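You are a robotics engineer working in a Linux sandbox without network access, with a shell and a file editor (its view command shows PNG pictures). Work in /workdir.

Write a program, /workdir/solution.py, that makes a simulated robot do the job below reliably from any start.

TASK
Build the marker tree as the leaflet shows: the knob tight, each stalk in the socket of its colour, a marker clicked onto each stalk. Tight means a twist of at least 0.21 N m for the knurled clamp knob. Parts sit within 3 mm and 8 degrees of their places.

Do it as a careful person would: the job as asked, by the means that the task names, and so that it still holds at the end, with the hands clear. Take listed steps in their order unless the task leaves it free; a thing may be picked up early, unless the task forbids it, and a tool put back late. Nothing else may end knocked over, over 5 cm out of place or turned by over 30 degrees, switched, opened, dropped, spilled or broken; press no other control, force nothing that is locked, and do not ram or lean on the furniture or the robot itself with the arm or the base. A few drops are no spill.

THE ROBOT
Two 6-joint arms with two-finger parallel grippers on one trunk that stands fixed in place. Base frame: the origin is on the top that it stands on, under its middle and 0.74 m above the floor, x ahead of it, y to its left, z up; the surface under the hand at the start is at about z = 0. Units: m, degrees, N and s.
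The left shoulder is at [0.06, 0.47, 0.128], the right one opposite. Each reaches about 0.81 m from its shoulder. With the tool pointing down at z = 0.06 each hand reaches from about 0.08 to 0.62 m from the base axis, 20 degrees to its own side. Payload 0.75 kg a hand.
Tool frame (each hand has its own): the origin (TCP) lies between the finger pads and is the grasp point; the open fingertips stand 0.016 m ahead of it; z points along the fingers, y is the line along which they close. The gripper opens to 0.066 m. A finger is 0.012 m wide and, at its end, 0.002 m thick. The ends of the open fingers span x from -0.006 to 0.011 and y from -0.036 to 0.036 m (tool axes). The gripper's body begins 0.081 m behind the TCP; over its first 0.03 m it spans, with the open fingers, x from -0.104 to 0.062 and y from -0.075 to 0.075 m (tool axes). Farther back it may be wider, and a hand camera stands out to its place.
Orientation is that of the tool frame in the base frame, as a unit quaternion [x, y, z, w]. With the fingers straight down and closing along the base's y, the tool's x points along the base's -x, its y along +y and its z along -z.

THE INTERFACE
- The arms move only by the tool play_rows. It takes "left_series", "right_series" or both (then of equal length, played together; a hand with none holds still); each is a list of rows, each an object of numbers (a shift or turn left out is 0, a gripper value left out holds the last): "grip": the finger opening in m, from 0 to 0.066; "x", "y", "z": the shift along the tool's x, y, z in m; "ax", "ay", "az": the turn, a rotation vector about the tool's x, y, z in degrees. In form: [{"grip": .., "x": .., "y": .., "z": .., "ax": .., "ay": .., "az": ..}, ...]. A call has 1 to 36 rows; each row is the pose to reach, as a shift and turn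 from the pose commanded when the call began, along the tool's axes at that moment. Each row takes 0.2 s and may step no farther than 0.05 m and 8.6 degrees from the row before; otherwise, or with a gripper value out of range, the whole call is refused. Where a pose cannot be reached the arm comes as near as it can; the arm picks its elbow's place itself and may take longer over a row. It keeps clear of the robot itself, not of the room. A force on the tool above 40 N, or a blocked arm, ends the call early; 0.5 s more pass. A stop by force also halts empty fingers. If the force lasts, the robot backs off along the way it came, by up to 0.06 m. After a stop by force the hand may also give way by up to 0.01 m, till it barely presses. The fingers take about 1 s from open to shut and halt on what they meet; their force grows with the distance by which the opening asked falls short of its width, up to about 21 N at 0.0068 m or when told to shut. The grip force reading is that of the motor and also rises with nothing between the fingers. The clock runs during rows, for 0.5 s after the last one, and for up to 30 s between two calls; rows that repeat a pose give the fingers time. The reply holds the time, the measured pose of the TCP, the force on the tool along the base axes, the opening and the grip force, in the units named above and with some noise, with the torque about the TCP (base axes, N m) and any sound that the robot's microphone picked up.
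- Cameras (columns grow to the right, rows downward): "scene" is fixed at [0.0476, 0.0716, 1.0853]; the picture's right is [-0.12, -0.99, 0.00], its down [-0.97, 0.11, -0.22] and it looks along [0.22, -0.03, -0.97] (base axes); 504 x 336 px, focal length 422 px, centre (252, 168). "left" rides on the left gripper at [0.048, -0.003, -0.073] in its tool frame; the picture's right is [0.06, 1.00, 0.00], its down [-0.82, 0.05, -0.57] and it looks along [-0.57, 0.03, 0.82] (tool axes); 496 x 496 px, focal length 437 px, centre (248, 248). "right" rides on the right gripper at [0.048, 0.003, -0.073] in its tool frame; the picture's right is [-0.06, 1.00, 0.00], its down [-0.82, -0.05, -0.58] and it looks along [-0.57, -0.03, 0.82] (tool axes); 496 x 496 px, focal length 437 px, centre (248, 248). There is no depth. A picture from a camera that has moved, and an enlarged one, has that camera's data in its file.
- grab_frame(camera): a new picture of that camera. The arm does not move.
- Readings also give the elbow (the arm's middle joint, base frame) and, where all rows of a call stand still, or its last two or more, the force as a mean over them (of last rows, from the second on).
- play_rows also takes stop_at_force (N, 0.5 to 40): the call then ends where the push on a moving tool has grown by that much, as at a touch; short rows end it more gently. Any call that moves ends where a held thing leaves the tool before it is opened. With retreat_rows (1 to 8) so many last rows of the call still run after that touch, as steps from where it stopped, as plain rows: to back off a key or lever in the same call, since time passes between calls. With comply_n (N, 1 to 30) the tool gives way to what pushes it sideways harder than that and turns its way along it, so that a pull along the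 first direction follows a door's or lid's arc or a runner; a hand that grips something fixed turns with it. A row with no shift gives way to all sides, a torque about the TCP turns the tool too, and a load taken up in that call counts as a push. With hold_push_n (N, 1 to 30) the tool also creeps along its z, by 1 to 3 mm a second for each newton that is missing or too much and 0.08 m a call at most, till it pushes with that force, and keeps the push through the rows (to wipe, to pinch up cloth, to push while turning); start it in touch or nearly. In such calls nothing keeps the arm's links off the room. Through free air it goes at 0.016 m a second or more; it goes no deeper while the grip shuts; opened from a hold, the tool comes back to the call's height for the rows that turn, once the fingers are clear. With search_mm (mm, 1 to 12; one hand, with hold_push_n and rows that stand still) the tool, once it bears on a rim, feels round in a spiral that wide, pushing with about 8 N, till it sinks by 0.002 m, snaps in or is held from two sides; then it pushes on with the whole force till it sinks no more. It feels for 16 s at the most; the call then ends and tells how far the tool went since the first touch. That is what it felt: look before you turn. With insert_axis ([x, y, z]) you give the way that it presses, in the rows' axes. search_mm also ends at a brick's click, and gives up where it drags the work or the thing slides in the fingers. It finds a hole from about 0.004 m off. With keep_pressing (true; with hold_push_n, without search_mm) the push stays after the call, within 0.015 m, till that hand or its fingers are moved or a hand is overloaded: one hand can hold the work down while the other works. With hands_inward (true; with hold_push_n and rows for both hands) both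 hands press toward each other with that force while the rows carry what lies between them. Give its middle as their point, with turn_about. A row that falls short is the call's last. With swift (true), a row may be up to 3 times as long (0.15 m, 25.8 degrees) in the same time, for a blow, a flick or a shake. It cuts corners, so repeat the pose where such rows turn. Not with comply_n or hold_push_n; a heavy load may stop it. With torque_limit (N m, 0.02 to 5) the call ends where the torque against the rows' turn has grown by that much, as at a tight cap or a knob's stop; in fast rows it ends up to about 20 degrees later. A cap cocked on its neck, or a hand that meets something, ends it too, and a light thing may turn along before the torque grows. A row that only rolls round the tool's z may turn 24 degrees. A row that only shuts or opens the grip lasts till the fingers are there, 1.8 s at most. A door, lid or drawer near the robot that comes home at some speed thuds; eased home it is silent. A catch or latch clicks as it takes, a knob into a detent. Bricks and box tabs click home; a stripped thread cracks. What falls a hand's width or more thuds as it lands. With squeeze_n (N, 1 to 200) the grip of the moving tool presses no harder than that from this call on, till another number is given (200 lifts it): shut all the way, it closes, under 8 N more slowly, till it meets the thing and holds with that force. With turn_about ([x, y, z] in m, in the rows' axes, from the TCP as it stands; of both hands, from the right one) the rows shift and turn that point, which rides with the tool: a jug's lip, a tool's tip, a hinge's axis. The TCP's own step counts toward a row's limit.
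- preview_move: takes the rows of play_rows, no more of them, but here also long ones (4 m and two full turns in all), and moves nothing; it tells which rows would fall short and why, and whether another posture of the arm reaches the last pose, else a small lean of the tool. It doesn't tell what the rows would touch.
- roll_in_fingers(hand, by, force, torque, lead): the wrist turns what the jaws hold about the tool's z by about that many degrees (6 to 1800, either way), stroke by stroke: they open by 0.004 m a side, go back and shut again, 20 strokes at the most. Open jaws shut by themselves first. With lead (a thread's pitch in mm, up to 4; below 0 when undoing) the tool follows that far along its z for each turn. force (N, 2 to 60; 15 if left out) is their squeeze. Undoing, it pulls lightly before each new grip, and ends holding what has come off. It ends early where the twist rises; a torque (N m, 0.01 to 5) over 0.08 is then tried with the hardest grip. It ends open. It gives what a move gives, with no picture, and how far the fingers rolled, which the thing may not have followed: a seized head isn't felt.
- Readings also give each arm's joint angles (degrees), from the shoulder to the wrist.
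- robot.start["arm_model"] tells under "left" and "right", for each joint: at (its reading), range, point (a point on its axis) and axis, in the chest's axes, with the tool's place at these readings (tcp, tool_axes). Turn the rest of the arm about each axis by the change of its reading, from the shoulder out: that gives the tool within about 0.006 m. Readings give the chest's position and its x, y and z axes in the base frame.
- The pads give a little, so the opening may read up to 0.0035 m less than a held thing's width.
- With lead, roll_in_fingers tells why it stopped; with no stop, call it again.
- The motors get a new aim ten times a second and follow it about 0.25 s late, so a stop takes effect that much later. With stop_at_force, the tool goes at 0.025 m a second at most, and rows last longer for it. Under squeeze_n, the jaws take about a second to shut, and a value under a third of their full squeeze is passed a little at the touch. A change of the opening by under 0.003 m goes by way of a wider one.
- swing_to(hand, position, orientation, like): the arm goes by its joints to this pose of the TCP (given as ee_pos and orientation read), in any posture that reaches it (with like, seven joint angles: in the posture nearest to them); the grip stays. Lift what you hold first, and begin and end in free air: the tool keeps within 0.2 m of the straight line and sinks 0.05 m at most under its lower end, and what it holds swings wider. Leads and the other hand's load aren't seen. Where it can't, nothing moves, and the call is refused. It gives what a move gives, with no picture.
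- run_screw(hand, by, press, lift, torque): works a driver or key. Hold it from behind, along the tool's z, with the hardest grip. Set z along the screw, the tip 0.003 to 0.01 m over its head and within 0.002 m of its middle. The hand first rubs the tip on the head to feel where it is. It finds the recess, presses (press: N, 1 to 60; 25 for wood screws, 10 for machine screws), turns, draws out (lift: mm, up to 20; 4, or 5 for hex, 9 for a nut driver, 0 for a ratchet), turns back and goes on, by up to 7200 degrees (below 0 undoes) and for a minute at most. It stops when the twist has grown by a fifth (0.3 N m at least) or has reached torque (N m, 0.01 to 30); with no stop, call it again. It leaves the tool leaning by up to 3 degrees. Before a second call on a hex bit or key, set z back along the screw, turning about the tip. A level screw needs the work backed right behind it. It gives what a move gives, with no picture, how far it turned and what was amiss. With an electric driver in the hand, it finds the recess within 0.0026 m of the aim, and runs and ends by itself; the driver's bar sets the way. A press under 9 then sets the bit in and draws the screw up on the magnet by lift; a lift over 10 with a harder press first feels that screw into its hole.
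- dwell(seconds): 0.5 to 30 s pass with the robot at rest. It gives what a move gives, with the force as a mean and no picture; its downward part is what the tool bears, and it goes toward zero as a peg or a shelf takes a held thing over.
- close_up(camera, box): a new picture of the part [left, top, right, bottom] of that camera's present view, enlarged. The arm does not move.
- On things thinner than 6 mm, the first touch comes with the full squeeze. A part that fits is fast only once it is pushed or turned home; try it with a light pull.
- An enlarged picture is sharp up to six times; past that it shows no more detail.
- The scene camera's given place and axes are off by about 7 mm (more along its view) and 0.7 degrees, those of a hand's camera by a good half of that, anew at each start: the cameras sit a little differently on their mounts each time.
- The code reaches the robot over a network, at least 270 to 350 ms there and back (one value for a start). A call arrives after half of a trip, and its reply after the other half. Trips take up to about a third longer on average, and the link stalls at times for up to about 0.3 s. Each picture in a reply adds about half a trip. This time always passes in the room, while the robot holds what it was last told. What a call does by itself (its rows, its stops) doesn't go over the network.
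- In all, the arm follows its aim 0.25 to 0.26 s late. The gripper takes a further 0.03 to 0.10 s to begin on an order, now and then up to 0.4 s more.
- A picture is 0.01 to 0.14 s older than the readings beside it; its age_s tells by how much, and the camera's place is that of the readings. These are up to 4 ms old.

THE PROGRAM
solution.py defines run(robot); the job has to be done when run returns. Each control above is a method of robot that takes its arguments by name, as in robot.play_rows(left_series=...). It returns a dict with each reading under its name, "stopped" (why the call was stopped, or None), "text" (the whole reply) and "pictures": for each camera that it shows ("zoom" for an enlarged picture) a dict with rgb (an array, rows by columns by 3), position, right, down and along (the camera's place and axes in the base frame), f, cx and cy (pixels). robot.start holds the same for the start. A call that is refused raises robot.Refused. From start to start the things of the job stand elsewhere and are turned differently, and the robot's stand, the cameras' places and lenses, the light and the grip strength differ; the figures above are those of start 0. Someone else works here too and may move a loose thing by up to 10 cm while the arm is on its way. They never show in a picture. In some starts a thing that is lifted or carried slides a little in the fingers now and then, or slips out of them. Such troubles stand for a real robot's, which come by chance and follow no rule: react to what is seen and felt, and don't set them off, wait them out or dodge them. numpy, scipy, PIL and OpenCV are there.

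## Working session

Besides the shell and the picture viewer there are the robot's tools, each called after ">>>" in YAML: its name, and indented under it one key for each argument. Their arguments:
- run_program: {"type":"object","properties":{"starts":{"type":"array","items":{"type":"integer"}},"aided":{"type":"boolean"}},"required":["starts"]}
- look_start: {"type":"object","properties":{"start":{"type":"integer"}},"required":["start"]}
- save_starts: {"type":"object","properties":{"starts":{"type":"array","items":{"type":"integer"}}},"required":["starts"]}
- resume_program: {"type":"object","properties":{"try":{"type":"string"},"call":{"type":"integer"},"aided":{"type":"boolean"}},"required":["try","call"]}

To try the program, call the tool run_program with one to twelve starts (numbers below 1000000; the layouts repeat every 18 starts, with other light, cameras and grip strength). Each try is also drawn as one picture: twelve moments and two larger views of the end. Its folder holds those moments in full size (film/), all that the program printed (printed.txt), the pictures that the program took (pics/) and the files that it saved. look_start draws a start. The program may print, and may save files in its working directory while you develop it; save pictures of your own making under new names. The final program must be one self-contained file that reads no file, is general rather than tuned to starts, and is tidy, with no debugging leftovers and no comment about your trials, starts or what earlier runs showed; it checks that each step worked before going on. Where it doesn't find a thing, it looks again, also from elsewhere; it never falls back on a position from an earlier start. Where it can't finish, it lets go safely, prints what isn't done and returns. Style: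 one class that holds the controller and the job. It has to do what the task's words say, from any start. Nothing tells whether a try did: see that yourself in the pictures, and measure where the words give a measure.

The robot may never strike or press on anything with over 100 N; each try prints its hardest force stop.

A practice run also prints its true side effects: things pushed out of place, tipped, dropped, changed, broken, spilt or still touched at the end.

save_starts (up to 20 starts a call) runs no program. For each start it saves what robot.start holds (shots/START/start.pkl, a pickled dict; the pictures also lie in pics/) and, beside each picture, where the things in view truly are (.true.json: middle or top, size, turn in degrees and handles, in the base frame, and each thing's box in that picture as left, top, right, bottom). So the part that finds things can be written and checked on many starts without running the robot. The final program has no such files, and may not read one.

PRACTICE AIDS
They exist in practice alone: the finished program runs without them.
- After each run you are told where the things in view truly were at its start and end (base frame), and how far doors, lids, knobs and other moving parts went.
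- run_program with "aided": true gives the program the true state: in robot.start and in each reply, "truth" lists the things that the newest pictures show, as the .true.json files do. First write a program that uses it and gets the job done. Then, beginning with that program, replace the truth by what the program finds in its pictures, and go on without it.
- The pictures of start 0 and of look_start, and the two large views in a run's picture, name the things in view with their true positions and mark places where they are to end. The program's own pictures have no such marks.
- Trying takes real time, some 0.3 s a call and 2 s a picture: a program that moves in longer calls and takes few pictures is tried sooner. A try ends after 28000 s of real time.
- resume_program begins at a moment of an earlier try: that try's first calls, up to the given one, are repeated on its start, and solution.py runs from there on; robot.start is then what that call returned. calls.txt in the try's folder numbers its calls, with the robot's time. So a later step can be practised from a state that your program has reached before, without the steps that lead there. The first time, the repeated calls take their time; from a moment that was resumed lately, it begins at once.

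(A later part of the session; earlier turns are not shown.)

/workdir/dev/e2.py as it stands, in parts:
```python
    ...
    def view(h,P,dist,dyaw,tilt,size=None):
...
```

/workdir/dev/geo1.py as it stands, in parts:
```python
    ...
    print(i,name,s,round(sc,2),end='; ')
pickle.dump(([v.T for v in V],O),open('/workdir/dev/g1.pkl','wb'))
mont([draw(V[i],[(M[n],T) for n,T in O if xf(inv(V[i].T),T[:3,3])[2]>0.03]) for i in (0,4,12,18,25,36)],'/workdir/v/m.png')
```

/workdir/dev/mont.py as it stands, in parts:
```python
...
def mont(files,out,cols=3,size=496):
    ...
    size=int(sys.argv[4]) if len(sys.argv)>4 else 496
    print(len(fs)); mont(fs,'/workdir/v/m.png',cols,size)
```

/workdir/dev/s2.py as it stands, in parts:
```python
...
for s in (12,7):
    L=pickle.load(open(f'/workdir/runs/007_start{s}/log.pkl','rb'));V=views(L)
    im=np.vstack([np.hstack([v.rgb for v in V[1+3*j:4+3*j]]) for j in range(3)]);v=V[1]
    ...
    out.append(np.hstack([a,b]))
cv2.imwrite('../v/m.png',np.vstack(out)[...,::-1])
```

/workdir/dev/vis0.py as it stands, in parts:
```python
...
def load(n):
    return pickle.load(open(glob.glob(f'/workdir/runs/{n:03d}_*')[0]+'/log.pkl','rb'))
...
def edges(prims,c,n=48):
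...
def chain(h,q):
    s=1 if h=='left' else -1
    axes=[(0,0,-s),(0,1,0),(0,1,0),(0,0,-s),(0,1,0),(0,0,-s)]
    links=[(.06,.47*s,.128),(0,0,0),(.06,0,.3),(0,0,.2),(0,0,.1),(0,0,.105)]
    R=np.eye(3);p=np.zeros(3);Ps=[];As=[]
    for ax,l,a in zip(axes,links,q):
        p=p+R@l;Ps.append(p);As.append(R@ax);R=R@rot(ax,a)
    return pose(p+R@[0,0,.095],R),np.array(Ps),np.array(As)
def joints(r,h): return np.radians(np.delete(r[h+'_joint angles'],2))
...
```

```bash
mkdir -p /workdir/src; cd /workdir/src; cat > p1.py <<'E'
"""Builds the marker tree: cross, washer and knob onto the foot, then the stalks and the markers.

Every part has a small model of rods, boxes and balls. The edges of these models are fitted to the
pictures, and one Kalman filter keeps the places of the parts together with the errors of the arms
and cameras. Lengths are in mm and angles in degrees; poses are 4 x 4 matrices.
"""
import copy
import itertools
from types import SimpleNamespace

import cv2
import numpy as np
from numpy.linalg import inv, norm
from scipy.spatial import ConvexHull
from scipy.spatial.transform import Rotation

X, Y, Z = np.eye(3)


# ---------------------------------------------------------------------------------------- poses

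def shift(x=0.0, y=0.0, z=0.0):
    pose = np.eye(4)
    pose[:3, 3] = x, y, z
    return pose


def turn(axis, degrees):
    x, y, z = axis
    skew = np.array([[0, -z, y], [z, 0, -x], [-y, x, 0]])
    angle = np.radians(degrees)
    pose = np.eye(4)
    pose[:3, :3] += np.sin(angle) * skew + (1 - np.cos(angle)) * skew @ skew
    return pose


def step(motion):
    """The pose for a shift and a rotation vector."""
    angle = norm(motion[3:])
    return shift(*motion[:3]) @ turn(motion[3:] / max(angle, 1e-12), angle)


def between(start, end):
    """The shift and rotation vector from one pose to another, along the axes of the first."""
    change = inv(start) @ end
    return np.r_[change[:3, 3], Rotation.from_matrix(change[:3, :3]).as_rotvec(degrees=True)]


def carry(pose, points):
    return np.asarray(points) @ pose[:3, :3].T + pose[:3, 3]


def unit(vectors):
    return vectors / (norm(vectors, axis=-1, keepdims=True) + 1e-9)


def angle_between(first, second):
    return np.degrees(np.arccos(np.clip(first @ second, -1, 1)))


def twists(axes, points):
    """Columns of (speed at the origin, spin) for one degree about each axis through its point."""
    spins = np.radians(axes)
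    return np.hstack([np.cross(points, spins), spins]).T


def point_speeds(columns, point):
    return columns[:3] + np.cross(columns[3:].T, point).T


# --------------------------------------------------------------------------------------- solids

COLOURS = {
    "table": (1, 1, 1), "paper": (1.05, 1.05, 1.05), "panel": (1.06, 1.06, 1.06),
    "black": (0.28, 0.28, 0.28), "hole": (0.16, 0.16, 0.16), "slate": (0.42, 0.43, 0.46),
    "metal": (0.75, 0.75, 0.75), "grey": (0.92, 0.93, 0.95), "wood": (0.54, 0.41, 0.34),
    "red": (0.77, 0.34, 0.33), "yellow": (1, 0.86, 0.4), "green": (0.35, 0.6, 0.41),
    "blue": (0.34, 0.47, 0.78),
}


def tones(rgb):
    """Brightness, red against green and yellow against blue, of colours relative to the table."""
    mix = np.array([[1 / 3, 0.8, 0.4], [1 / 3, -0.8, 0.4], [1 / 3, 0, -0.8]], np.float32)
    return np.sqrt(np.asarray(rgb, np.float32) + 0.02) @ mix


def wedge(corners, colour="black"):
    """A convex solid between two four-sided faces."""
    corners = np.array(corners, float)
    planes = np.unique(ConvexHull(corners).equations.round(6), axis=0)
    return SimpleNamespace(corners=corners, planes=planes, radius=0, tone=tones(COLOURS[colour]))


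def box(x0, x1, y0, y1, z0, z1, colour="black"):
    plan = ((x0, y0), (x1, y0), (x1, y1), (x0, y1))
    return wedge([(x, y, z) for z in (z0, z1) for x, y in plan], colour)


def rod(radius, z0, z1, colour, x=0, y=0):
    solid = box(x - radius, x + radius, y - radius, y + radius, z0, z1, colour)
    solid.planes = np.array([[0, 0, -1, z0], [0, 0, 1, -z1]], float)
    solid.radius, solid.centre, solid.round = radius, solid.corners.mean(0), X + Y
    return solid


def ball(radius, z, colour):
    solid = rod(radius, z - radius, z + radius, colour)
    solid.round = X + Y + Z
    return solid


def hole(radius, z, x=0, y=0):
    return rod(radius, z - 0.01, z + 0.01, "hole", x, y)


def gap(solid, points):
    """How far each point lies outside the solid, at the least."""
    gaps = (solid.planes[:, :3] @ points.T + solid.planes[:, 3:]).max(0)
    if solid.radius:
        gaps = np.maximum(gaps, norm((points - solid.centre) * solid.round, axis=1) - solid.radius)
    return gaps


def skin(solid):
    """Points spread over the surface of the solid."""
    low, high = solid.corners.min(0), solid.corners.max(0)
    spacing = np.clip((high - low).max() / 20, 3, 14)
    grid = [np.linspace(a, b, 2 * int((b - a) / spacing / 2 + 0.5) + 1) for a, b in zip(low, high)]
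    points = np.stack(np.meshgrid(*grid), -1).reshape(-1, 3)
    return points[abs(gap(solid, points)) < spacing / 2]


def pierce(solid, eye, rays):
    """How far each ray goes until it enters the solid, and the normal there."""
    slopes = rays @ solid.planes[:, :3].T + 1e-12
    crossings = -(solid.planes[:, :3] @ eye + solid.planes[:, 3]) / slopes
    entries = np.where(slopes < 0, crossings, -np.inf)
    near, far = entries.max(1), np.where(slopes > 0, crossings, np.inf).min(1)
    normals = solid.planes[entries.argmax(1), :3]
    if solid.radius:
        start, ways = (eye - solid.centre) * solid.round, rays * solid.round
        a, b = (ways ** 2).sum(1) + 1e-12, ways @ start
        root = np.sqrt(np.maximum(b * b - a * (start @ start - solid.radius ** 2), 0))
        entry = (-b - root) / a
        normals = np.where((entry > near)[:, None], unit(start + ways * entry[:, None]), normals)
        near, far = np.maximum(near, entry), np.minimum(far, (root - b) / a)
    return np.where((near > 0) & (near < far), near, np.inf), normals


def rims(solid, eye, spacing):
    """Rows of (point, direction) along every line of the solid that may show as an edge."""
    def line(start, end):
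        count = int(norm(end - start) / spacing)
        share = (np.arange(count)[:, None] + 0.5) / max(count, 1)
        return np.hstack([start + (end - start) * share, np.tile(unit(end - start), (count, 1))])

    def circle(centre, radius, first, second):
        angles = np.linspace(0, 2 * np.pi, int(6.3 * radius / spacing) + 4, endpoint=False)[:, None]
        cos, sin = np.cos(angles), np.sin(angles)
        return np.hstack([centre + radius * (first * cos + second * sin), second * cos - first * sin])

    if not solid.radius:
        pairs = [(i + k, (i + 1) % 4 + k) for k in (0, 4) for i in range(4)] + [(i, i + 4) for i in range(4)]
        return np.vstack([line(solid.corners[i], solid.corners[j]) for i, j in pairs])
    away = (eye - solid.centre) * solid.round
    cos = min(solid.radius / (norm(away) + 1e-9), 1)
    middle = solid.centre + unit(away) * solid.radius * cos
    width, across = solid.radius * np.sqrt(1 - cos ** 2), unit(np.cross(away + 1e-6 * X, Z))
    if solid.round[2]:
        return circle(middle, width, across, unit(np.cross(away, across)))
    half = Z * np.ptp(solid.corners[:, 2]) / 2
    parts = [circle(solid.centre + half, solid.radius, X, Y)]
    if half[2] > 0.1:
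        parts.append(circle(solid.centre - half, solid.radius, X, Y))
        parts += [line(foot - half, foot + half) for foot in (middle + across * width, middle - across * width)]
    return np.vstack(parts)


# ------------------------------------------------------------------------------------ the parts

SOCKETS = {"red": (85, 0), "yellow": (0, -52), "blue": (-72, 0), "green": (0, 60)}
RACK_HOLES = {"red": (26, 33), "yellow": (-26, 33), "blue": (78, 33), "green": (-78, 33)}
STALK_LENGTHS = {"red": 68.5, "yellow": 88.5, "blue": 108.5, "green": 128.5}
MARKERS = ("first marker", "second marker", "third marker", "fourth marker")
POST_TOP, BOSS_TOP, STUD_TOP = 49, 58, 76
HUB_TOP, SOCKET_TOP, WASHER_TOP, KNOB_TOP, PEG_LENGTH, BALL_CENTRE = 10, 22, 9, 16, 16, 20.3

MODELS = {
    "foot": [rod(60, 0, 16, "slate"), rod(14, 16, POST_TOP, "metal"),
             box(-6, 6, -6, 6, POST_TOP, BOSS_TOP, "metal"), rod(3.9, BOSS_TOP, STUD_TOP, "metal")],
    "cross": [box(6.3, 16, -16, 16, 0, HUB_TOP), box(-16, -6.3, -16, 16, 0, HUB_TOP),
              box(-7, 7, 6.3, 16, 0, HUB_TOP), box(-7, 7, -16, -6.3, 0, HUB_TOP),
              box(15, 85, -8.9, 8.9, 0, HUB_TOP), box(-72, -15, -8.9, 8.9, 0, HUB_TOP),
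              box(-8.9, 8.9, 15, 60, 0, HUB_TOP), box(-8.9, 8.9, -52, -15, 0, HUB_TOP)]
    + [solid for colour, (x, y) in SOCKETS.items() for solid in (
        rod(11, 0, HUB_TOP, "black", x, y), rod(11, HUB_TOP, SOCKET_TOP, colour, x, y),
        hole(4.3, SOCKET_TOP, x, y))],
    "washer": [rod(14, 0, WASHER_TOP, "metal"), hole(4.4, WASHER_TOP)],
    "knob": [rod(11, 0, 4, "black"), rod(14.7, 4, KNOB_TOP, "black"), hole(4.2, KNOB_TOP)],
    "rack": [box(-102, 102, -50, 50, 0, 6, "wood"), box(-102, 102, 15, 50, 6, 20, "wood")],
    "leaflet": [box(-210, 210, 0, 297, -1, 0, "paper"), rod(35, 0, 0.15, "slate", 147, 62),
                wedge([(x, y, z) for z in (0, 0.15) for x, y in ((-182, 164), (-118, 164), (-118, 206), (-182, 206))],
                      "slate")]
    + [box(x, x + 101, y, y + 131.5, 0, 0.1, "panel" if (i + j) % 2 else "table")
       for i, x in enumerate((-202, -101, 0, 101)) for j, y in enumerate((7, 138.5))],
    **{colour: [rod(3.8, 0, PEG_LENGTH, "metal"), rod(7.25, PEG_LENGTH, 45.5, colour),
                rod(3.5, 45.5, length - 6, "black"), rod(2.4, length - 6, length, "metal")]
       for colour, length in STALK_LENGTHS.items()},
    **{name: [rod(6.7, 0, 12, "black"), ball(12.5, BALL_CENTRE, "grey")] for name in MARKERS},
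}
SKINS = {name: np.vstack([skin(solid) for solid in solids]) for name, solids in MODELS.items()}


# ------------------------------------------------------------------------------------- the arms

SIDES = {"left": 1, "right": -1}
FULL_OPENING = 66
LOWEST, HIGHEST = np.array([[-170, -100, 6, -170, 0, -170], [170, 67, 174, 170, 122, 170]])
STIFFNESS = np.radians([43, 265, 227, 10, 37, 10.4])  # N m for each degree that a joint trails
HAND_BODY = [box(-20, 20, -76, 76, -100, -70), box(20, 62, -14, 14, -100, -70),
             box(-70, -20, -30, 30, -140, -90), box(-128, -70, -30, 30, -140, -90),
             box(-45, 25, -35, 35, -215, -100)]
FOREARM = [box(-25, 25, -35, 35, -200, 100)]


def fingers(opening):
    """The fingertips as the hand's camera sees them."""
    corners = ((7.35, 0, 16), (-2.35, 0, 16), (-2.35, 2.05, 16), (7.4, 2.05, 16),
               (21.5, 0, -62), (-17, 0, -62), (-17, 45, -62), (21.5, 45, -62))
    return [wedge([(x, sign * (opening / 2 + y), z) for x, y, z in corners]) for sign in (-1, 1)]


def finger_room(opening):
    """The room that the whole fingers take up."""
    sections = ((17, -3, 8, 2), (-2, -7, 11, 12), (-45, -30, 32, 27), (-70, -30, 32, 27))
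    faces = [np.array([(x0, 0, z), (x1, 0, z), (x1, y, z), (x0, y, z)]) + Y * opening / 2 for z, x0, x1, y in sections]
    return [wedge(np.vstack(pair) * (1, sign, 1)) for pair in zip(faces, faces[1:]) for sign in (-1, 1)]


def camera_mount(side):
    return shift(48, -3 * SIDES[side], -73) @ turn(Z, -90 - 3.45 * SIDES[side]) @ turn(X, 35.08) @ turn(Z, 180)


def linkage(side, joints):
    """The poses of the six links and the TCP, and the twists of the joints."""
    roll = -SIDES[side] * Z
    axes = (roll, Y, Y, roll, Y, roll)
    offsets = ((60, 470 * SIDES[side], 128), (0, 0, 0), (60, 0, 300), (0, 0, 200), (0, 0, 100), (0, 0, 105))
    poses = [np.eye(4)]
    for axis, offset, angle in zip(axes, offsets, joints):
        poses.append(poses[-1] @ shift(*offset) @ turn(axis, angle))
    links = np.array(poses[1:])
    columns = twists(np.einsum("nij,nj->ni", links[:, :3, :3], axes), links[:, :3, 3])
    return SimpleNamespace(links=links, tool=links[5] @ shift(z=95), twists=columns)


def joints_for(side, pose):
    """The joint angles for a pose of the TCP, elbow up; None beyond the arm's length."""
    sign = SIDES[side]
    x, y, z = carry(pose, (0, 0, -200)) - (60, 470 * sign, 128)
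    upper, lean = np.hypot(60, 300), np.arctan2(60, 300)
    cos = (x * x + y * y + z * z - upper ** 2 - 300 ** 2) / (600 * upper)
    if abs(cos) > 1:
        return None
    bend, waist = np.arccos(cos), np.arctan2(y, x)
    shoulder = np.arctan2(np.hypot(x, y), z) - lean - np.arctan2(300 * np.sin(bend), upper + 300 * cos)
    wrist = turn(Y, -np.degrees(shoulder + bend + lean)) @ turn(Z, -np.degrees(waist)) @ pose
    return np.degrees([-sign * waist, shoulder, bend + lean, -sign * np.arctan2(wrist[1, 2], wrist[0, 2]),
                       np.arccos(np.clip(wrist[2, 2], -1, 1)), -sign * np.arctan2(wrist[2, 1], -wrist[2, 0])])


def torques(chain, point, force):
    """The joint torques (N m) that a force (N) at a point gives."""
    return np.degrees(force @ point_speeds(chain.twists, point)) / 1000


def weight_torques(chain):
    masses = ((1, (30, 0, 150), 0.8), (2, (0, 0, 120), 0.32), (3, (0, 0, 50), 0.41),
              (4, (0, 0, 52), 0.12), (5, (0, 0, -5), 0.55))
    return sum(torques(chain, carry(chain.links[link], centre), -9.81 * mass * Z) * (np.arange(6) <= link)
               for link, centre, mass in masses)


def pointing_down(heading, tilt=0):
    """The tool's attitude, leaning by tilt towards the heading, with its camera behind it."""
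    return turn(Z, heading) @ turn(Y, 180 - tilt)


# ------------------------------------------------------------------------------------- pictures

def prepare(rgb, focal, centre, camera):
    """A picture with its colours relative to the table, and their gradients."""
    smooth = cv2.GaussianBlur(rgb.astype(np.float32), (0, 0), 0.8)
    pixels = smooth[::3, ::3].reshape(-1, 3)
    light = pixels.mean(1)
    bright = (light >= 0.62 * np.percentile(light, 98)) & (np.ptp(pixels, axis=1) < 0.3 * light + 1)
    white = np.median(pixels[bright] if bright.any() else pixels, axis=0) + 1
    tone = tones(smooth / white)
    slope = np.dstack([cv2.Sobel(tone, cv2.CV_32F, dx, 1 - dx, scale=1 / 8) for dx in (1, 0)])
    strength = norm(slope, axis=2, keepdims=True)
    grain = float(np.percentile(strength, 40))
    soft = slope / (strength + 3 * grain + 0.004)
    across, down = soft[..., :3], soft[..., 3:]
    field = np.dstack([soft, (across ** 2 - down ** 2).sum(2), 2 * (across * down).sum(2)])
    return SimpleNamespace(rgb=rgb, focal=focal, centre=np.array(centre, float), camera=camera, tone=tone,
                           slope=slope, grain=grain, field=cv2.GaussianBlur(field, (0, 0), 1.0),
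                           size=np.array(rgb.shape[1::-1]))


def sample(image, pixels):
    flat = (pixels.reshape(-1, 2) - 0.5).astype(np.float32)
    column, row = np.clip(flat, 0, np.array(image.shape[1::-1]) - 1.001).T
    i, j = row.astype(int), column.astype(int)
    down, right = (row - i)[:, None], (column - j)[:, None]
    values = ((image[i, j] * (1 - right) + image[i, j + 1] * right) * (1 - down)
              + (image[i + 1, j] * (1 - right) + image[i + 1, j + 1] * right) * down)
    return values.reshape(*pixels.shape[:-1], image.shape[2])


def in_picture(view, pixels, border=2):
    return ((pixels > border) & (pixels < view.size - border)).all(-1)


def project(view, eye, points):
    local = carry(inv(eye), points)
    return view.centre + view.focal * local[..., :2] / np.maximum(local[..., 2:], 1)


def sight_lines(view, eye, pixels):
    return unit(np.c_[(pixels - view.centre) / view.focal, np.ones(len(pixels))]) @ eye[:3, :3].T


def cast(bodies, origin, rays):
    """What each ray meets first among the bodies, given as name: (pose, solids), and the table."""
    depth = np.where(rays[:, 2] < -0.02, origin[2] / np.maximum(-rays[:, 2], 0.02), 1e5)
    hits = SimpleNamespace(depth=depth, owner=np.full(len(rays), "table", object), normal=np.tile(Z, (len(rays), 1)),
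                           tone=np.tile(tones(COLOURS["table"]), (len(rays), 1)))
    for name, (pose, solids) in bodies.items():
        eye, ways = carry(inv(pose), origin), rays @ pose[:3, :3]
        corners = np.vstack([solid.corners for solid in solids])
        middle = corners.mean(0)
        near = np.flatnonzero(norm(np.cross(ways, middle - eye), axis=1) < norm(corners - middle, axis=1).max())
        for solid in solids if len(near) else ():
            distance, normals = pierce(solid, eye, ways[near])
            first = distance < hits.depth[near]
            chosen = near[first]
            hits.depth[chosen], hits.normal[chosen] = distance[first], normals[first] @ pose[:3, :3].T
            hits.owner[chosen], hits.tone[chosen] = name, solid.tone
    return hits


def outline(view, eye, bodies, name):
    """The edges of a body that should show, each with its step in tone where that is certain."""
    pose, solids = bodies[name]
    origin = eye[:3, 3]
    local = carry(inv(pose), origin)
    extent = norm(np.ptp(np.vstack([solid.corners for solid in solids]), axis=0))
    lines = np.vstack([rims(solid, local, max(2.5 * norm(local) / view.focal, extent / 90)) for solid in solids])
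    lines = lines[in_picture(view, project(view, eye, carry(pose, lines[:, :3])))]
    points = carry(pose, lines[:, :3])
    pixels = project(view, eye, points)
    normals = unit(project(view, eye, carry(pose, lines[:, :3] + 0.05 * lines[:, 3:])) - pixels)[:, ::-1] * (1, -1)
    one, other = (cast(bodies, origin, sight_lines(view, eye, pixels + 0.7 * side * normals)) for side in (1, -1))
    contrast = one.tone - other.tone
    sure = norm(contrast, axis=1) > 0.15
    bounding = norm(contrast, axis=1) > 0
    crease = ((one.normal * other.normal).sum(1) < 0.8) & (one.owner == other.owner)
    keep = (((one.owner == name) | (other.owner == name)) & (bounding | crease)
            & (np.minimum(one.depth, other.depth) > norm(points - origin, axis=1) - 6))
    return SimpleNamespace(points=lines[keep, :3], pixels=pixels[keep], normals=normals[keep], sure=sure[keep],
                           bounding=bounding[keep], contrast=(unit(contrast) * sure[:, None])[keep])


def find_edges(view, edges, pixels, reach):
    """How far the picture's edge lies from each pixel along its normal, and whether there is one."""
    offsets = np.arange(-reach - 0.5, reach + 0.6, 0.5)
    spots = pixels[:, None] + edges.normals[:, None] * offsets[:, None]
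    slope = sample(view.slope, spots)
    right, down = edges.normals.T[:, :, None, None]
    across, along = slope[..., :3] * right + slope[..., 3:] * down, slope[..., :3] * down - slope[..., 3:] * right
    strength = np.where(edges.sure[:, None], (across * edges.contrast[:, None]).sum(2), norm(across, axis=2))
    before, middle, after = strength[:, :-2], strength[:, 1:-1], strength[:, 2:]
    peaks = ((middle >= before) & (middle > after) & (middle > 2 * view.grain + 0.002)
             & (norm(along, axis=2)[:, 1:-1] < 0.6 * middle) & in_picture(view, spots[:, 1:-1]))
    merit = peaks * np.sqrt(abs(middle)) * np.exp(-(offsets[1:-1] / reach) ** 2)
    best = np.arange(len(pixels)), merit.argmax(1)
    bend = np.minimum(before[best] - 2 * middle[best] + after[best], -1e-9)
    return offsets[1:-1][best[1]] + np.clip(0.25 * (before[best] - after[best]) / bend, -0.5, 0.5), peaks.any(1)


def best_shifts(view, edges, radius, count=1):
    """The shifts within a radius, in pixels, that lay the edges best on the picture: (score, shift)."""
    chosen = np.flatnonzero(edges.bounding)
    chosen = chosen[::len(chosen) // 150 + 1]
    radius = int(radius) + 1
    right, down = edges.normals[chosen].T[:, :, None]
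    unsure = ~edges.sure[chosen, None]
    kernels = np.hstack([edges.contrast[chosen] * right, edges.contrast[chosen] * down,
                         (right ** 2 - down ** 2) * unsure, 2 * right * down * unsure]).astype(np.float32)
    scores = np.zeros((2 * radius + 1, 2 * radius + 1), np.float32)
    for (column, row), kernel in zip(edges.pixels[chosen].astype(int), kernels):
        top, left = max(row - radius, 0), max(column - radius, 0)
        window = view.field[top:row + radius + 1, left:column + radius + 1] @ kernel
        top, left = top - row + radius, left - column + radius
        scores[top:top + window.shape[0], left:left + window.shape[1]] += window
    peaks = np.argwhere(scores == cv2.dilate(scores, np.ones((7, 7), np.uint8)))
    values = scores[tuple(peaks.T)] / max(len(chosen), 1)
    return [(values[i], peaks[i, ::-1] - radius) for i in np.argsort(-values)[:count]]


def colour_spots(view, colour):
    """The middles of the patches of one of the four colours, in pixels."""
    wanted = tones(COLOURS[colour])
    chroma = view.tone[..., 1:] / view.tone[..., :1]
    strength = norm(chroma, axis=2)
    mask = (strength > 0.55 * norm(wanted[1:]) / wanted[0]) & (chroma @ unit(wanted[1:]) > 0.94 * strength)
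    mask = cv2.morphologyEx(mask.astype(np.uint8), cv2.MORPH_OPEN, np.ones((3, 3), np.uint8))
    _, _, stats, middles = cv2.connectedComponentsWithStats(mask)
    largest = 1 + np.argsort(-stats[1:, cv2.CC_STAT_AREA])[:10]
    return middles[largest[stats[largest, cv2.CC_STAT_AREA] >= 12]] + 0.5


E
python3 -c "
import time;t=time.time()
exec(open('p1.py').read());print(time.time()-t,{k:len(v) for k,v in SKINS.items()})
for s in SIDES:
  q=np.array([20,10,90,15,70,-30.]);c=linkage(s,q);print(joints_for(s,c.tool),weight_torques(c))
print(linkage('left',[0.1,-3.7,99.3,-.1,85.5,-.1]).tool,pointing_down(0,20))
"
```

```text
1.4670696258544922 {'foot': 1472, 'cross': 3932, 'washer': 307, 'knob': 453, 'rack': 489, 'leaflet': 4233, 'red': 264, 'yellow': 312, 'blue': 376, 'green': 376, 'first marker': 288, 'second marker': 288, 'third marker': 288, 'fourth marker': 288}
[ 20.  10.  90.  15.  70. -30.] [ 0.00000000e+00  5.37401353e+00  3.41074556e+00 -1.43892347e-01
  9.74266687e-02  1.37285462e-16]
[ 20.  10.  90.  15.  70. -30.] [ 0.00000000e+00  5.37401353e+00  3.41074556e+00 -1.43892347e-01
  9.74266687e-02  1.37285462e-16]
[[-9.99809072e-01  3.66064036e-03 -1.91942282e-02  3.95244103e+02]
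 [ 3.62726304e-03  9.99991849e-01  1.77345103e-03  4.69762878e+02]
 [ 1.92005637e-02  1.70348992e-03 -9.99814201e-01  2.02008914e+02]
 [ 0.00000000e+00  0.00000000e+00  0.00000000e+00  1.00000000e+00]] [[-0.93969262  0.          0.34202014  0.        ]
 [ 0.          1.          0.          0.        ]
 [-0.34202014  0.         -0.93969262  0.        ]
 [ 0.          0.          0.          1.        ]]
```

```bash
cd /workdir/src; cat > p2.py <<'E'
# -------------------------------------------------------------------------------------- the job

WORK_AREA = np.array([[-120, -600], [760, 600]])
ON_TABLE = (30, 30, 0.3, 0.1, 0.1, 8)
UPRIGHT_CENTRES = {"foot": 16, "washer": 7, "knob": 12, "leaflet": 0, **dict.fromkeys(MARKERS, BALL_CENTRE),
                   **dict.fromkeys(SOCKETS, 32)}


def resting_poses(name):
    """The ways in which a part may rest, about the point by which it is found."""
    if name == "leaflet":
        return [turn(Z, heading) @ turn(X, 63) @ shift(y=-80) @ shift(y=80) for heading in range(-105, -74, 3)]
    poses = [shift(z=6 if name in SOCKETS else 0)]
    if name in MARKERS:
        poses += [shift(z=12.5) @ turn(Z, heading) @ turn(Y, 73.5) @ shift(z=-BALL_CENTRE) for heading in range(0, 360, 20)]
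    if name in SOCKETS:
        poses += [shift(z=7.25) @ turn(Z, heading) @ turn(Y, 90) @ shift(z=-32) for heading in range(0, 360, 6)]
    return poses


class Failed(Exception):
    pass


class MarkerTreeJob:
    def __init__(self, robot):
        self.robot = robot
        self.reply = robot.start
        names = [side + what for side in SIDES for what in (" offsets", " sag", "", " camera")] + ["scene", *MODELS]
        self.slots = {name: slice(6 * i, 6 * i + 6) for i, name in enumerate(names)}
        self.belief = SimpleNamespace(frames={}, errors=np.zeros(6 * len(names)), cov=np.zeros((6 * len(names),) * 2))
        self.arms = {side: SimpleNamespace(command=None, lag=np.zeros((2, 6)), seen_at=np.zeros(6), held=None)
                     for side in SIDES}
        self.read(robot.start)
        for side in SIDES:
            self.doubt(side + " offsets", np.diag([1.2, 1.5, 1.5, 2.5, 2.5, 3.5]) ** 2)
            self.doubt(side + " sag", np.diag([0, 0.15, 0.15, 0.7, 0.7, 0]) ** 2)
            self.belief.frames[side] = SimpleNamespace(parent=None, local=np.eye(4))
            self.anchor(side + " camera", self.place(side) @ camera_mount(side), (3, 3, 3, 0.4, 0.4, 0.4), side)
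        scene = robot.start["pictures"]["scene"]
        eye = shift(*np.multiply(scene["position"], 1000))
        eye[:3, :3] = Rotation.from_matrix(np.c_[scene["right"], scene["down"], scene["along"]]).as_matrix()
        self.anchor("scene", eye, (8, 8, 10, 0.7, 0.7, 0.7))

    # ----------------------------------------------------------------- what is believed to be where

    def read(self, reply):
        """Takes over the readings; the TCP's position is read more finely than the joints and refines them."""
        self.reply = reply
        for side, arm in self.arms.items():
            joints = np.delete(reply[side + "_joint angles"], 2)
            chain = linkage(side, joints)
            tip = chain.tool[:3, 3]
            slopes = point_speeds(chain.twists, tip)
            miss = np.multiply(reply[side + "_ee_pos"], 1000) - tip
            arm.joints = joints + slopes.T @ np.linalg.solve(slopes @ slopes.T + 6 * np.eye(3), miss)
            arm.opening = 1000 * reply[side + "_gripper_width"]

    def joint_errors(self, side, joints):
        offsets, sag = (self.belief.errors[self.slots[side + what]] for what in (" offsets", " sag"))
        return offsets + sag * weight_torques(linkage(side, joints))

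    def true_chain(self, side, joints):
        return linkage(side, joints + self.joint_errors(side, joints))

    def place(self, name):
        frame = self.belief.frames[name]
        if name in SIDES:
            return self.true_chain(name, self.arms[name].joints).tool @ frame.local
        return self.place(frame.parent) @ frame.local if frame.parent else frame.local

    def known(self, name):
        return name in self.belief.frames

    @staticmethod
    def freedoms(pose):
        axes = pose[:3, :3]
        return np.hstack([np.vstack([axes, 0 * axes]), twists(axes.T, pose[:3, 3])])

    def sway(self, name):
        """The twist of a frame for each number that the filter estimates."""
        parent = self.belief.frames[name].parent
        columns = self.sway(parent) if parent else np.zeros((6, len(self.belief.errors)))
        columns[:, self.slots[name]] = self.freedoms(self.place(name))
        if name in SIDES:
            chain = self.true_chain(name, self.arms[name].joints)
            columns[:, self.slots[name + " offsets"]] = chain.twists
            columns[:, self.slots[name + " sag"]] = chain.twists * weight_torques(chain)
        return columns

    def doubt(self, name, covariance):
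        slot, cov = self.slots[name], self.belief.cov
        cov[slot], cov[:, slot] = 0, 0
        cov[slot, slot] = covariance

    def anchor(self, name, pose, spread, parent=None, about=None):
        """Starts a new belief: a pose that rides on a parent, uncertain by spread along the axes of about."""
        local = inv(self.place(parent)) @ pose if parent else pose
        self.belief.frames[name] = SimpleNamespace(parent=parent, local=local)
        about = shift(*pose[:3, 3]) if about is None else about
        root = np.linalg.solve(self.freedoms(pose), self.freedoms(about)) * spread
        self.doubt(name, root @ root.T)

    def correct(self, change):
        self.belief.errors += change
        for name, frame in self.belief.frames.items():
            frame.local = frame.local @ step(change[self.slots[name]])

    def loosen(self, side):
        """What the joint errors leave unexplained fades and renews itself as the arm moves."""
        arm, slot, cov = self.arms[side], self.slots[side], self.belief.cov
        kept = np.exp(-norm(arm.joints - arm.seen_at) / 80 - 0.02)
        arm.seen_at = arm.joints
        frame = self.belief.frames[side]
        frame.local = step(kept * between(np.eye(4), frame.local))
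        cov[slot] *= kept
        cov[:, slot] *= kept
        cov[slot, slot] += (1 - kept ** 2) * np.diag([0.7, 0.7, 0.7, 0.15, 0.15, 0.15]) ** 2

    def bodies(self, view):
        bodies = {name: (self.place(name), solids) for name, solids in MODELS.items() if self.known(name)}
        side = self.belief.frames[view.camera].parent
        if side:
            bodies[side] = self.place(side), fingers(self.arms[side].opening)
        return bodies

    # --------------------------------------------------------------------------------------- seeing

    def edges(self, view, name):
        edges = outline(view, self.place(view.camera), self.bodies(view), name)
        if name in SIDES:
            edges = SimpleNamespace(**{key: value[edges.sure] for key, value in vars(edges).items()})
        return edges

    def edge_slopes(self, view, name, edges):
        """The pixels of the edges, and how fast each moves along its normal with each estimated number."""
        eye, points = self.place(view.camera), carry(self.place(name), edges.points)
        pixels, depth = project(view, eye, points), carry(inv(eye), points)[:, 2:]
        inward = -((pixels - view.centre) * edges.normals).sum(1)
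        gradients = (np.c_[view.focal * edges.normals, inward] / depth) @ eye[:3, :3].T
        return pixels, np.hstack([gradients, np.cross(points, gradients)]) @ (self.sway(name) - self.sway(view.camera))

    def pixels_per_mm(self, view, name):
        return view.focal / norm(self.place(name)[:3, 3] - self.place(view.camera)[:3, 3])

    def fit(self, view, name, edges, offset, reach):
        """Draws the edges onto the picture's, beginning with a shift; returns how unlikely that correction was."""
        cov, total = self.belief.cov, np.zeros(len(self.belief.errors))
        blur = 0.3 ** 2 + (0.15 * self.pixels_per_mm(view, name)) ** 2
        for stage, width in enumerate((0, reach, reach, (reach + 2) / 2, 2.5, 2)):
            if stage in (1, 3, 5):
                edges = self.edges(view, name)
            pixels, slopes = self.edge_slopes(view, name, edges)
            misses, found = find_edges(view, edges, pixels, width) if stage else (edges.normals @ offset, True)
            worth = found * np.where(edges.bounding, 1, 0.4) / blur / max(1, len(pixels) / 30)
            change = np.zeros_like(total)
            for tolerance in (width, width / 2, width / 4) if stage else (1e3,):
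                weighted = slopes.T * (worth / (1 + ((misses - slopes @ change) / tolerance) ** 2))
                information = weighted @ slopes
                gain = inv(np.eye(len(cov)) + information @ cov)
                pull = gain @ (weighted @ misses + information @ total)
                change = cov @ pull - total
            self.correct(change)
            total += change
        self.belief.cov = (cov @ gain + gain.T @ cov) / 2
        return pull @ total

    def support(self, view, name):
        """The share of a body's edges, and of its colours, that the picture bears out."""
        edges = self.edges(view, name)
        if edges.bounding.sum() < 12:
            return 0
        misses, found = find_edges(view, edges, edges.pixels, 2.5)
        close = found & (abs(misses) < np.clip(0.5 * self.pixels_per_mm(view, name), 1, 2.5))
        lines = np.average(close, weights=edges.bounding * (1.0 + edges.sure))
        if name in SIDES or name == "leaflet":
            return lines
        eye = self.place(view.camera)
        pixels = np.vstack([edges.pixels + 2.5 * side * edges.normals for side in (1, -1)])
        hits = cast(self.bodies(view), eye[:3, 3], sight_lines(view, eye, pixels))
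        own = hits.owner == name
        wanted, seen = hits.tone[own], sample(view.tone, pixels[own])
        alike = (abs(seen[:, 0] - wanted[:, 0]) < 0.27) & (norm(seen[:, 1:] - wanted[:, 1:], axis=1) < 0.13)
        return lines * min(1, alike.sum() / (0.75 * own.sum() + 1e-9))

    def see(self, view, name, needed=0.6):
        """Fits a body near its believed place: True if it is there, False if not, None if it is out of sight."""
        edges = self.edges(view, name)
        if edges.bounding.sum() < 14:
            return None
        _, slopes = self.edge_slopes(view, name, edges)
        spread = np.sqrt(((slopes @ self.belief.cov) * slopes).sum(1).max())
        reach = np.clip(min(2 * spread, 0.06 * np.ptp(edges.pixels, axis=0).max()), 2.5, 12)
        before = self.belief
        for _, offset in best_shifts(view, edges, min(3 * spread + 2, 130), 2):
            self.belief = copy.deepcopy(before)
            if self.fit(view, name, edges, offset, reach) < 45 and self.support(view, name) > needed:
                return True
        self.belief = before
        return False

    def on_plane(self, view, pixels, height):
        eye = self.place(view.camera)
        rays = sight_lines(view, eye, np.reshape(pixels, (-1, 2)))
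        return eye[:3, 3] + rays * (eye[2, 3] - height) / np.maximum(-rays[:, 2:], 0.05)

    def slide_to_fit(self, view, name, pose, radius, count=1):
        """Slides a guessed pose over the table to where its edges fit best: a list of (score, pose)."""
        eye = self.place(view.camera)
        edges = outline(view, eye, {name: (pose, MODELS[name])}, name)
        if edges.bounding.sum() < 14:
            return []
        middle = carry(pose, edges.points.mean(0))
        pixel = project(view, eye, middle)
        return [(score, shift(*self.on_plane(view, pixel + offset, middle[2])[0] - middle) @ pose)
                for score, offset in best_shifts(view, edges, radius, count)]

    def guesses_by_colour(self, view, name):
        """Poses of the cross or the rack from pairs of coloured patches."""
        layout, height = (SOCKETS, 19) if name == "cross" else (RACK_HOLES, 38)
        spots = {colour: self.on_plane(view, colour_spots(view, colour), height)[:, :2] @ (1, 1j) for colour in layout}
        for first, second in itertools.combinations(layout, 2):
            start, end = complex(*layout[first]), complex(*layout[second])
            for one, other in itertools.product(spots[first], spots[second]):
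                if abs(abs(other - one) - abs(end - start)) < 8 + 0.06 * abs(end - start):
                    heading = np.angle((other - one) / (end - start))
                    origin = (one + other - (start + end) * np.exp(1j * heading)) / 2
                    yield from self.slide_to_fit(view, name, shift(origin.real, origin.imag) @ turn(Z, np.degrees(heading)), 10)

    def guesses(self, view, name):
        """Likely poses of a body anywhere in a picture, the best first."""
        def ranked(found, count):
            free = [guess for guess in found if self.is_free(view, name, guess[1])]
            chosen = []
            for score, pose in sorted(free, key=lambda guess: -guess[0]):
                if len(chosen) < count and all(norm(between(pose, other)) > 6 for _, other in chosen):
                    chosen.append((score, pose))
            return chosen

        if name in ("cross", "rack"):
            return ranked(self.guesses_by_colour(view, name), 4)
        rests, centre = resting_poses(name), (0, 0, UPRIGHT_CENTRES[name])
        if name in SOCKETS:
            pixels = colour_spots(view, name)
        else:
            tile = 200 if name == "leaflet" else 100
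            grid = np.stack(np.meshgrid(*[np.arange(tile / 2, side, tile) for side in view.size]), -1)
            spots = [spot for spot in self.on_plane(view, grid, centre[2]) if (np.clip(spot[:2], *WORK_AREA) == spot[:2]).all()]
            rough = [guess for x, y, _ in spots for rest in (rests[1::2] if name == "leaflet" else rests[:1])
                     for guess in self.slide_to_fit(view, name, shift(x, y) @ rest, 0.6 * tile, 3)]
            pixels = [project(view, self.place(view.camera), carry(pose, centre)) for _, pose in ranked(rough, 10)]
        fine = []
        for pixel in pixels:
            poses = [shift(*self.on_plane(view, pixel, carry(rest, centre)[2])[0, :2]) @ rest for rest in rests]
            fine += ranked([guess for pose in poses for guess in self.slide_to_fit(view, name, pose, 20 if name == "leaflet" else 6)], 2)
        return ranked(fine, 8)

    def is_free(self, view, name, pose):
        """Whether a body could be at this pose: on the table, clear of the robot and of what is known."""
        points = carry(pose, SKINS[name][::7])
        middle = points.mean(0)
        if (np.clip(middle[:2], *WORK_AREA) != middle[:2]).any() or norm(middle[:2]) < 60:
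            return False
        if any(norm(middle[:2] - (60, 470 * sign)) < 95 for sign in SIDES.values()):
            return False
        eye = self.place(view.camera)[:3, 3]
        others = {other: body for other, body in self.bodies(view).items() if other != name}
        hidden = cast(others, eye, unit(points - eye)).depth < norm(points - eye, axis=1) - 4
        return hidden.mean() < 0.6

    def find(self, view, name):
        """Looks for a body all over a picture and keeps the pose that fits best."""
        before, best = self.belief, (0.62, self.belief)
        if self.known(name):
            self.belief = copy.deepcopy(before)
            self.forget(name)
        empty = self.belief
        for _, pose in self.guesses(view, name):
            self.belief = copy.deepcopy(empty)
            self.anchor(name, pose, ON_TABLE)
            if name == "rack":
                self.fill_rack()
            self.fit(view, name, self.edges(view, name), np.zeros(2), 4)
            best = max(best, (self.support(view, name), self.belief), key=lambda entry: entry[0])
        self.belief = best[1]
        return self.belief is not before

    def forget(self, name):
        for child in [other for other, frame in self.belief.frames.items() if frame.parent == name]:
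            self.forget(child)
        del self.belief.frames[name]

    def fill_rack(self):
        for colour, (x, y) in RACK_HOLES.items():
            if not self.known(colour):
                self.anchor(colour, self.place("rack") @ shift(x, y, 6), (0.5, 0.5, 0.4, 0.7, 0.7, 0), "rack")

E
cat > /workdir/dev/t0.py <<'E'
import sys,time,pickle,glob,json
sys.path.insert(0,'/workdir/dev')
exec(open('/workdir/src/p1.py').read()+open('/workdir/src/p2.py').read())
np.set_printoptions(precision=1,suppress=True,linewidth=170)
def overlay(j,view,names=None,k=1):
    im=cv2.resize(view.rgb,None,fx=k,fy=k,interpolation=cv2.INTER_CUBIC).copy()
    for name in names or j.bodies(view):
        e=j.edges(view,name)
        if not len(e.pixels): continue
        m,f=find_edges(view,e,e.pixels,2.5)
        for a,ok,b in zip(e.pixels,f&(abs(m)<1.2),e.bounding):
            cv2.circle(im,(int((a[0]*k-.5)*16),int((a[1]*k-.5)*16)),11,(0,255,0) if ok else (255,0,255) if b else (0,160,255),-1,cv2.LINE_AA,4)
    return im
def truth(s):
    T={}
    for f in glob.glob(f'/workdir/shots/{s%18}/pics/*.true.json'):
        for t in json.load(open(f))['things']: T[(t['name'],tuple(t['centre']))]=t
    return list(T.values())
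def stitch(L):
    pics=[list(x['pictures'].values())[0] for n,kw,x in L[1:] if x.get('pictures')]
    whole=cv2.resize(pics[0]['rgb'],None,fx=3,fy=3).astype(np.float32)
    for p in pics[1:]:
        x,y=int(756-p['cx']),int(504-p['cy']);part=whole[y:y+336,x:x+504]
        part[:]=p['rgb']*(part.mean((0,1))/p['rgb'].mean((0,1)))
    return prepare(np.clip(whole,0,255).astype(np.uint8),pics[1]['f'],(756,504),'scene')
E
cat > /workdir/dev/t1.py <<'E'
exec(open('/workdir/dev/t0.py').read())
from mont import mont
ims=[]
for s in map(int,sys.argv[1:]):
    L=pickle.load(open(f'/workdir/runs/007_start{s}/log.pkl','rb'))
    j=MarkerTreeJob(SimpleNamespace(start=L[0][2]));v=stitch(L)
    print('start',s,'grain',v.grain)
    for n in ('leaflet','foot','cross','rack','knob','washer',*MARKERS):
        t=time.time();ok=j.find(v,n)
        if ok:
            T=j.place(n);c=carry(T,{'cross':(6.5,4,0),'leaflet':(0,212,0)}.get(n,(0,0,16 if 'marker' in n else 0)))
            tr=[x for x in truth(s) if x['name'].endswith(n.split()[-1]) or n in x['name']]
            d=min([np.array(x['centre'][:2])*1000-c[:2] for x in tr],key=norm) if tr else None
            print('  ',n,c,d,'tilt %.0f'%angle_between(T[:3,2],Z),'sup %.2f'%j.support(v,n),'%.1fs'%(time.time()-t))
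        else: print('  ',n,'NOT FOUND','%.1fs'%(time.time()-t))
    ims.append(overlay(j,v))
cv2.imwrite('/workdir/v/m.png',np.vstack([i[50:850] for i in ims[:2]])[...,::-1])
E
cd /workdir/dev; python3 t1.py 7 12
```

```text
start 7 grain 0.004516636021435261
   leaflet NOT FOUND 11.2s
   foot [203.3  15.1   0. ] [ -7.3 -10.1] tilt 0 sup 0.75 1.4s
   cross NOT FOUND 0.8s
   rack [ 151.4 -188.9    0.1] [-5.4 -3.1] tilt 0 sup 0.89 0.8s
   knob NOT FOUND 1.0s
   washer [369.1 200.4  -0. ] [-6.1 -9.4] tilt 0 sup 0.79 0.9s
   first marker [91.9 -4.6 16. ] [-2.9 -4.4] tilt 0 sup 0.89 2.1s
   second marker [91.6 -4.5 16. ] [-2.6 -4.5] tilt 0 sup 0.86 1.4s
   third marker [ 369.  -345.4   16. ] [-8.  -3.6] tilt 0 sup 0.81 1.5s
   fourth marker [ 369.8 -345.7   16. ] [-8.8 -3.3] tilt 0 sup 0.88 2.9s
start 12 grain 0.001618082751519978
   leaflet NOT FOUND 13.4s
   foot [278.7 176.4  -0. ] [-9.7 -9.4] tilt 0 sup 0.87 1.7s
   cross [266.5 389.5   0. ] [-8.5 -7.5] tilt 0 sup 0.80 1.7s
   rack [ 247.  -173.4    0.1] [-7.  -6.6] tilt 0 sup 0.98 0.9s
   knob [ 110.7 -148.    -0. ] [-5.7 -7. ] tilt 0 sup 1.00 1.4s
   washer [396.3 233.1  -0. ] [-8.3 -8.1] tilt 0 sup 0.84 1.3s
   first marker NOT FOUND 2.1s
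   second marker NOT FOUND 2.1s
   third marker NOT FOUND 2.1s
   fourth marker NOT FOUND 2.2s
```

```bash
cd /workdir/dev; cat > t2.py <<'E'
exec(open('/workdir/dev/t0.py').read())
from mont import mont
s=int(sys.argv[1]);ims=[]
L=pickle.load(open(f'/workdir/runs/007_start{s}/log.pkl','rb'))
j=MarkerTreeJob(SimpleNamespace(start=L[0][2]));v=stitch(L)
for n in sys.argv[2:]:
    b=j.belief
    for sc,p in j.guesses(v,n):
        j.belief=copy.deepcopy(b);j.anchor(n,p,ON_TABLE);j.fit(v,n,j.edges(v,n),np.zeros(2),4)
        print(n,'%.2f'%sc,p[:3,3],j.place(n)[:3,3],'%.2f'%j.support(v,n))
        if len(ims)<12:
            c=j.edges(v,n).pixels;lo=c.min(0)-8;hi=c.max(0)+8;w=(hi-lo).max();k=370/w
            im=overlay(j,v,[n],k);x,y=np.maximum(lo*k,0).astype(int);ims.append(im[y:y+370,x:x+370].copy())
    j.belief=b
mont(ims,'../v/m.png',4,370)
E
python3 t2.py 12 leaflet 'first marker'
```

```text
leaflet 0.27 [462.9  55.7  -0. ] [467.8  51.    0. ] 0.40
leaflet 0.22 [463.4 -47.7   0. ] [467.2 -48.4   0. ] 0.31
leaflet 0.20 [624.9 468.6   0. ] [617.2 469.8   0. ] 0.26
leaflet 0.18 [614.8 465.4   0. ] [631.  468.6   0. ] 0.25
leaflet 0.18 [465.4 264.7   0. ] [474.8 259.    0. ] 0.35
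leaflet 0.17 [457.6  53.3  -0. ] [450.4  49.9   0. ] 0.33
leaflet 0.15 [484.5 276.2  -0. ] [475.  264.7   0. ] 0.17
leaflet 0.14 [455.1 255.   -0. ] [458.2 241.5   0. ] 0.40
first marker 0.54 [313.6 314.    6.7] [306.5 298.8   6.7] 0.16
first marker 0.52 [301. 325.  -0.] [304.8 328.7   0. ] 0.19
first marker 0.51 [258.6 464.3   6.7] [260.7 478.2   6.7] 0.31
first marker 0.50 [344.1 406.    6.7] [351.8 427.4   6.7] 0.13
first marker 0.50 [339.6 402.7   6.7] [350.7 423.5   6.7] 0.11
first marker 0.49 [680.5  31.7   6.7] [675.4  31.4   6.7] 0.51
first marker 0.49 [219.1 371.2   0. ] [224.2 370.3   0. ] 0.29
first marker 0.47 [240.4 466.5   6.7] [247.5 516.5   6.7] 0.14
```

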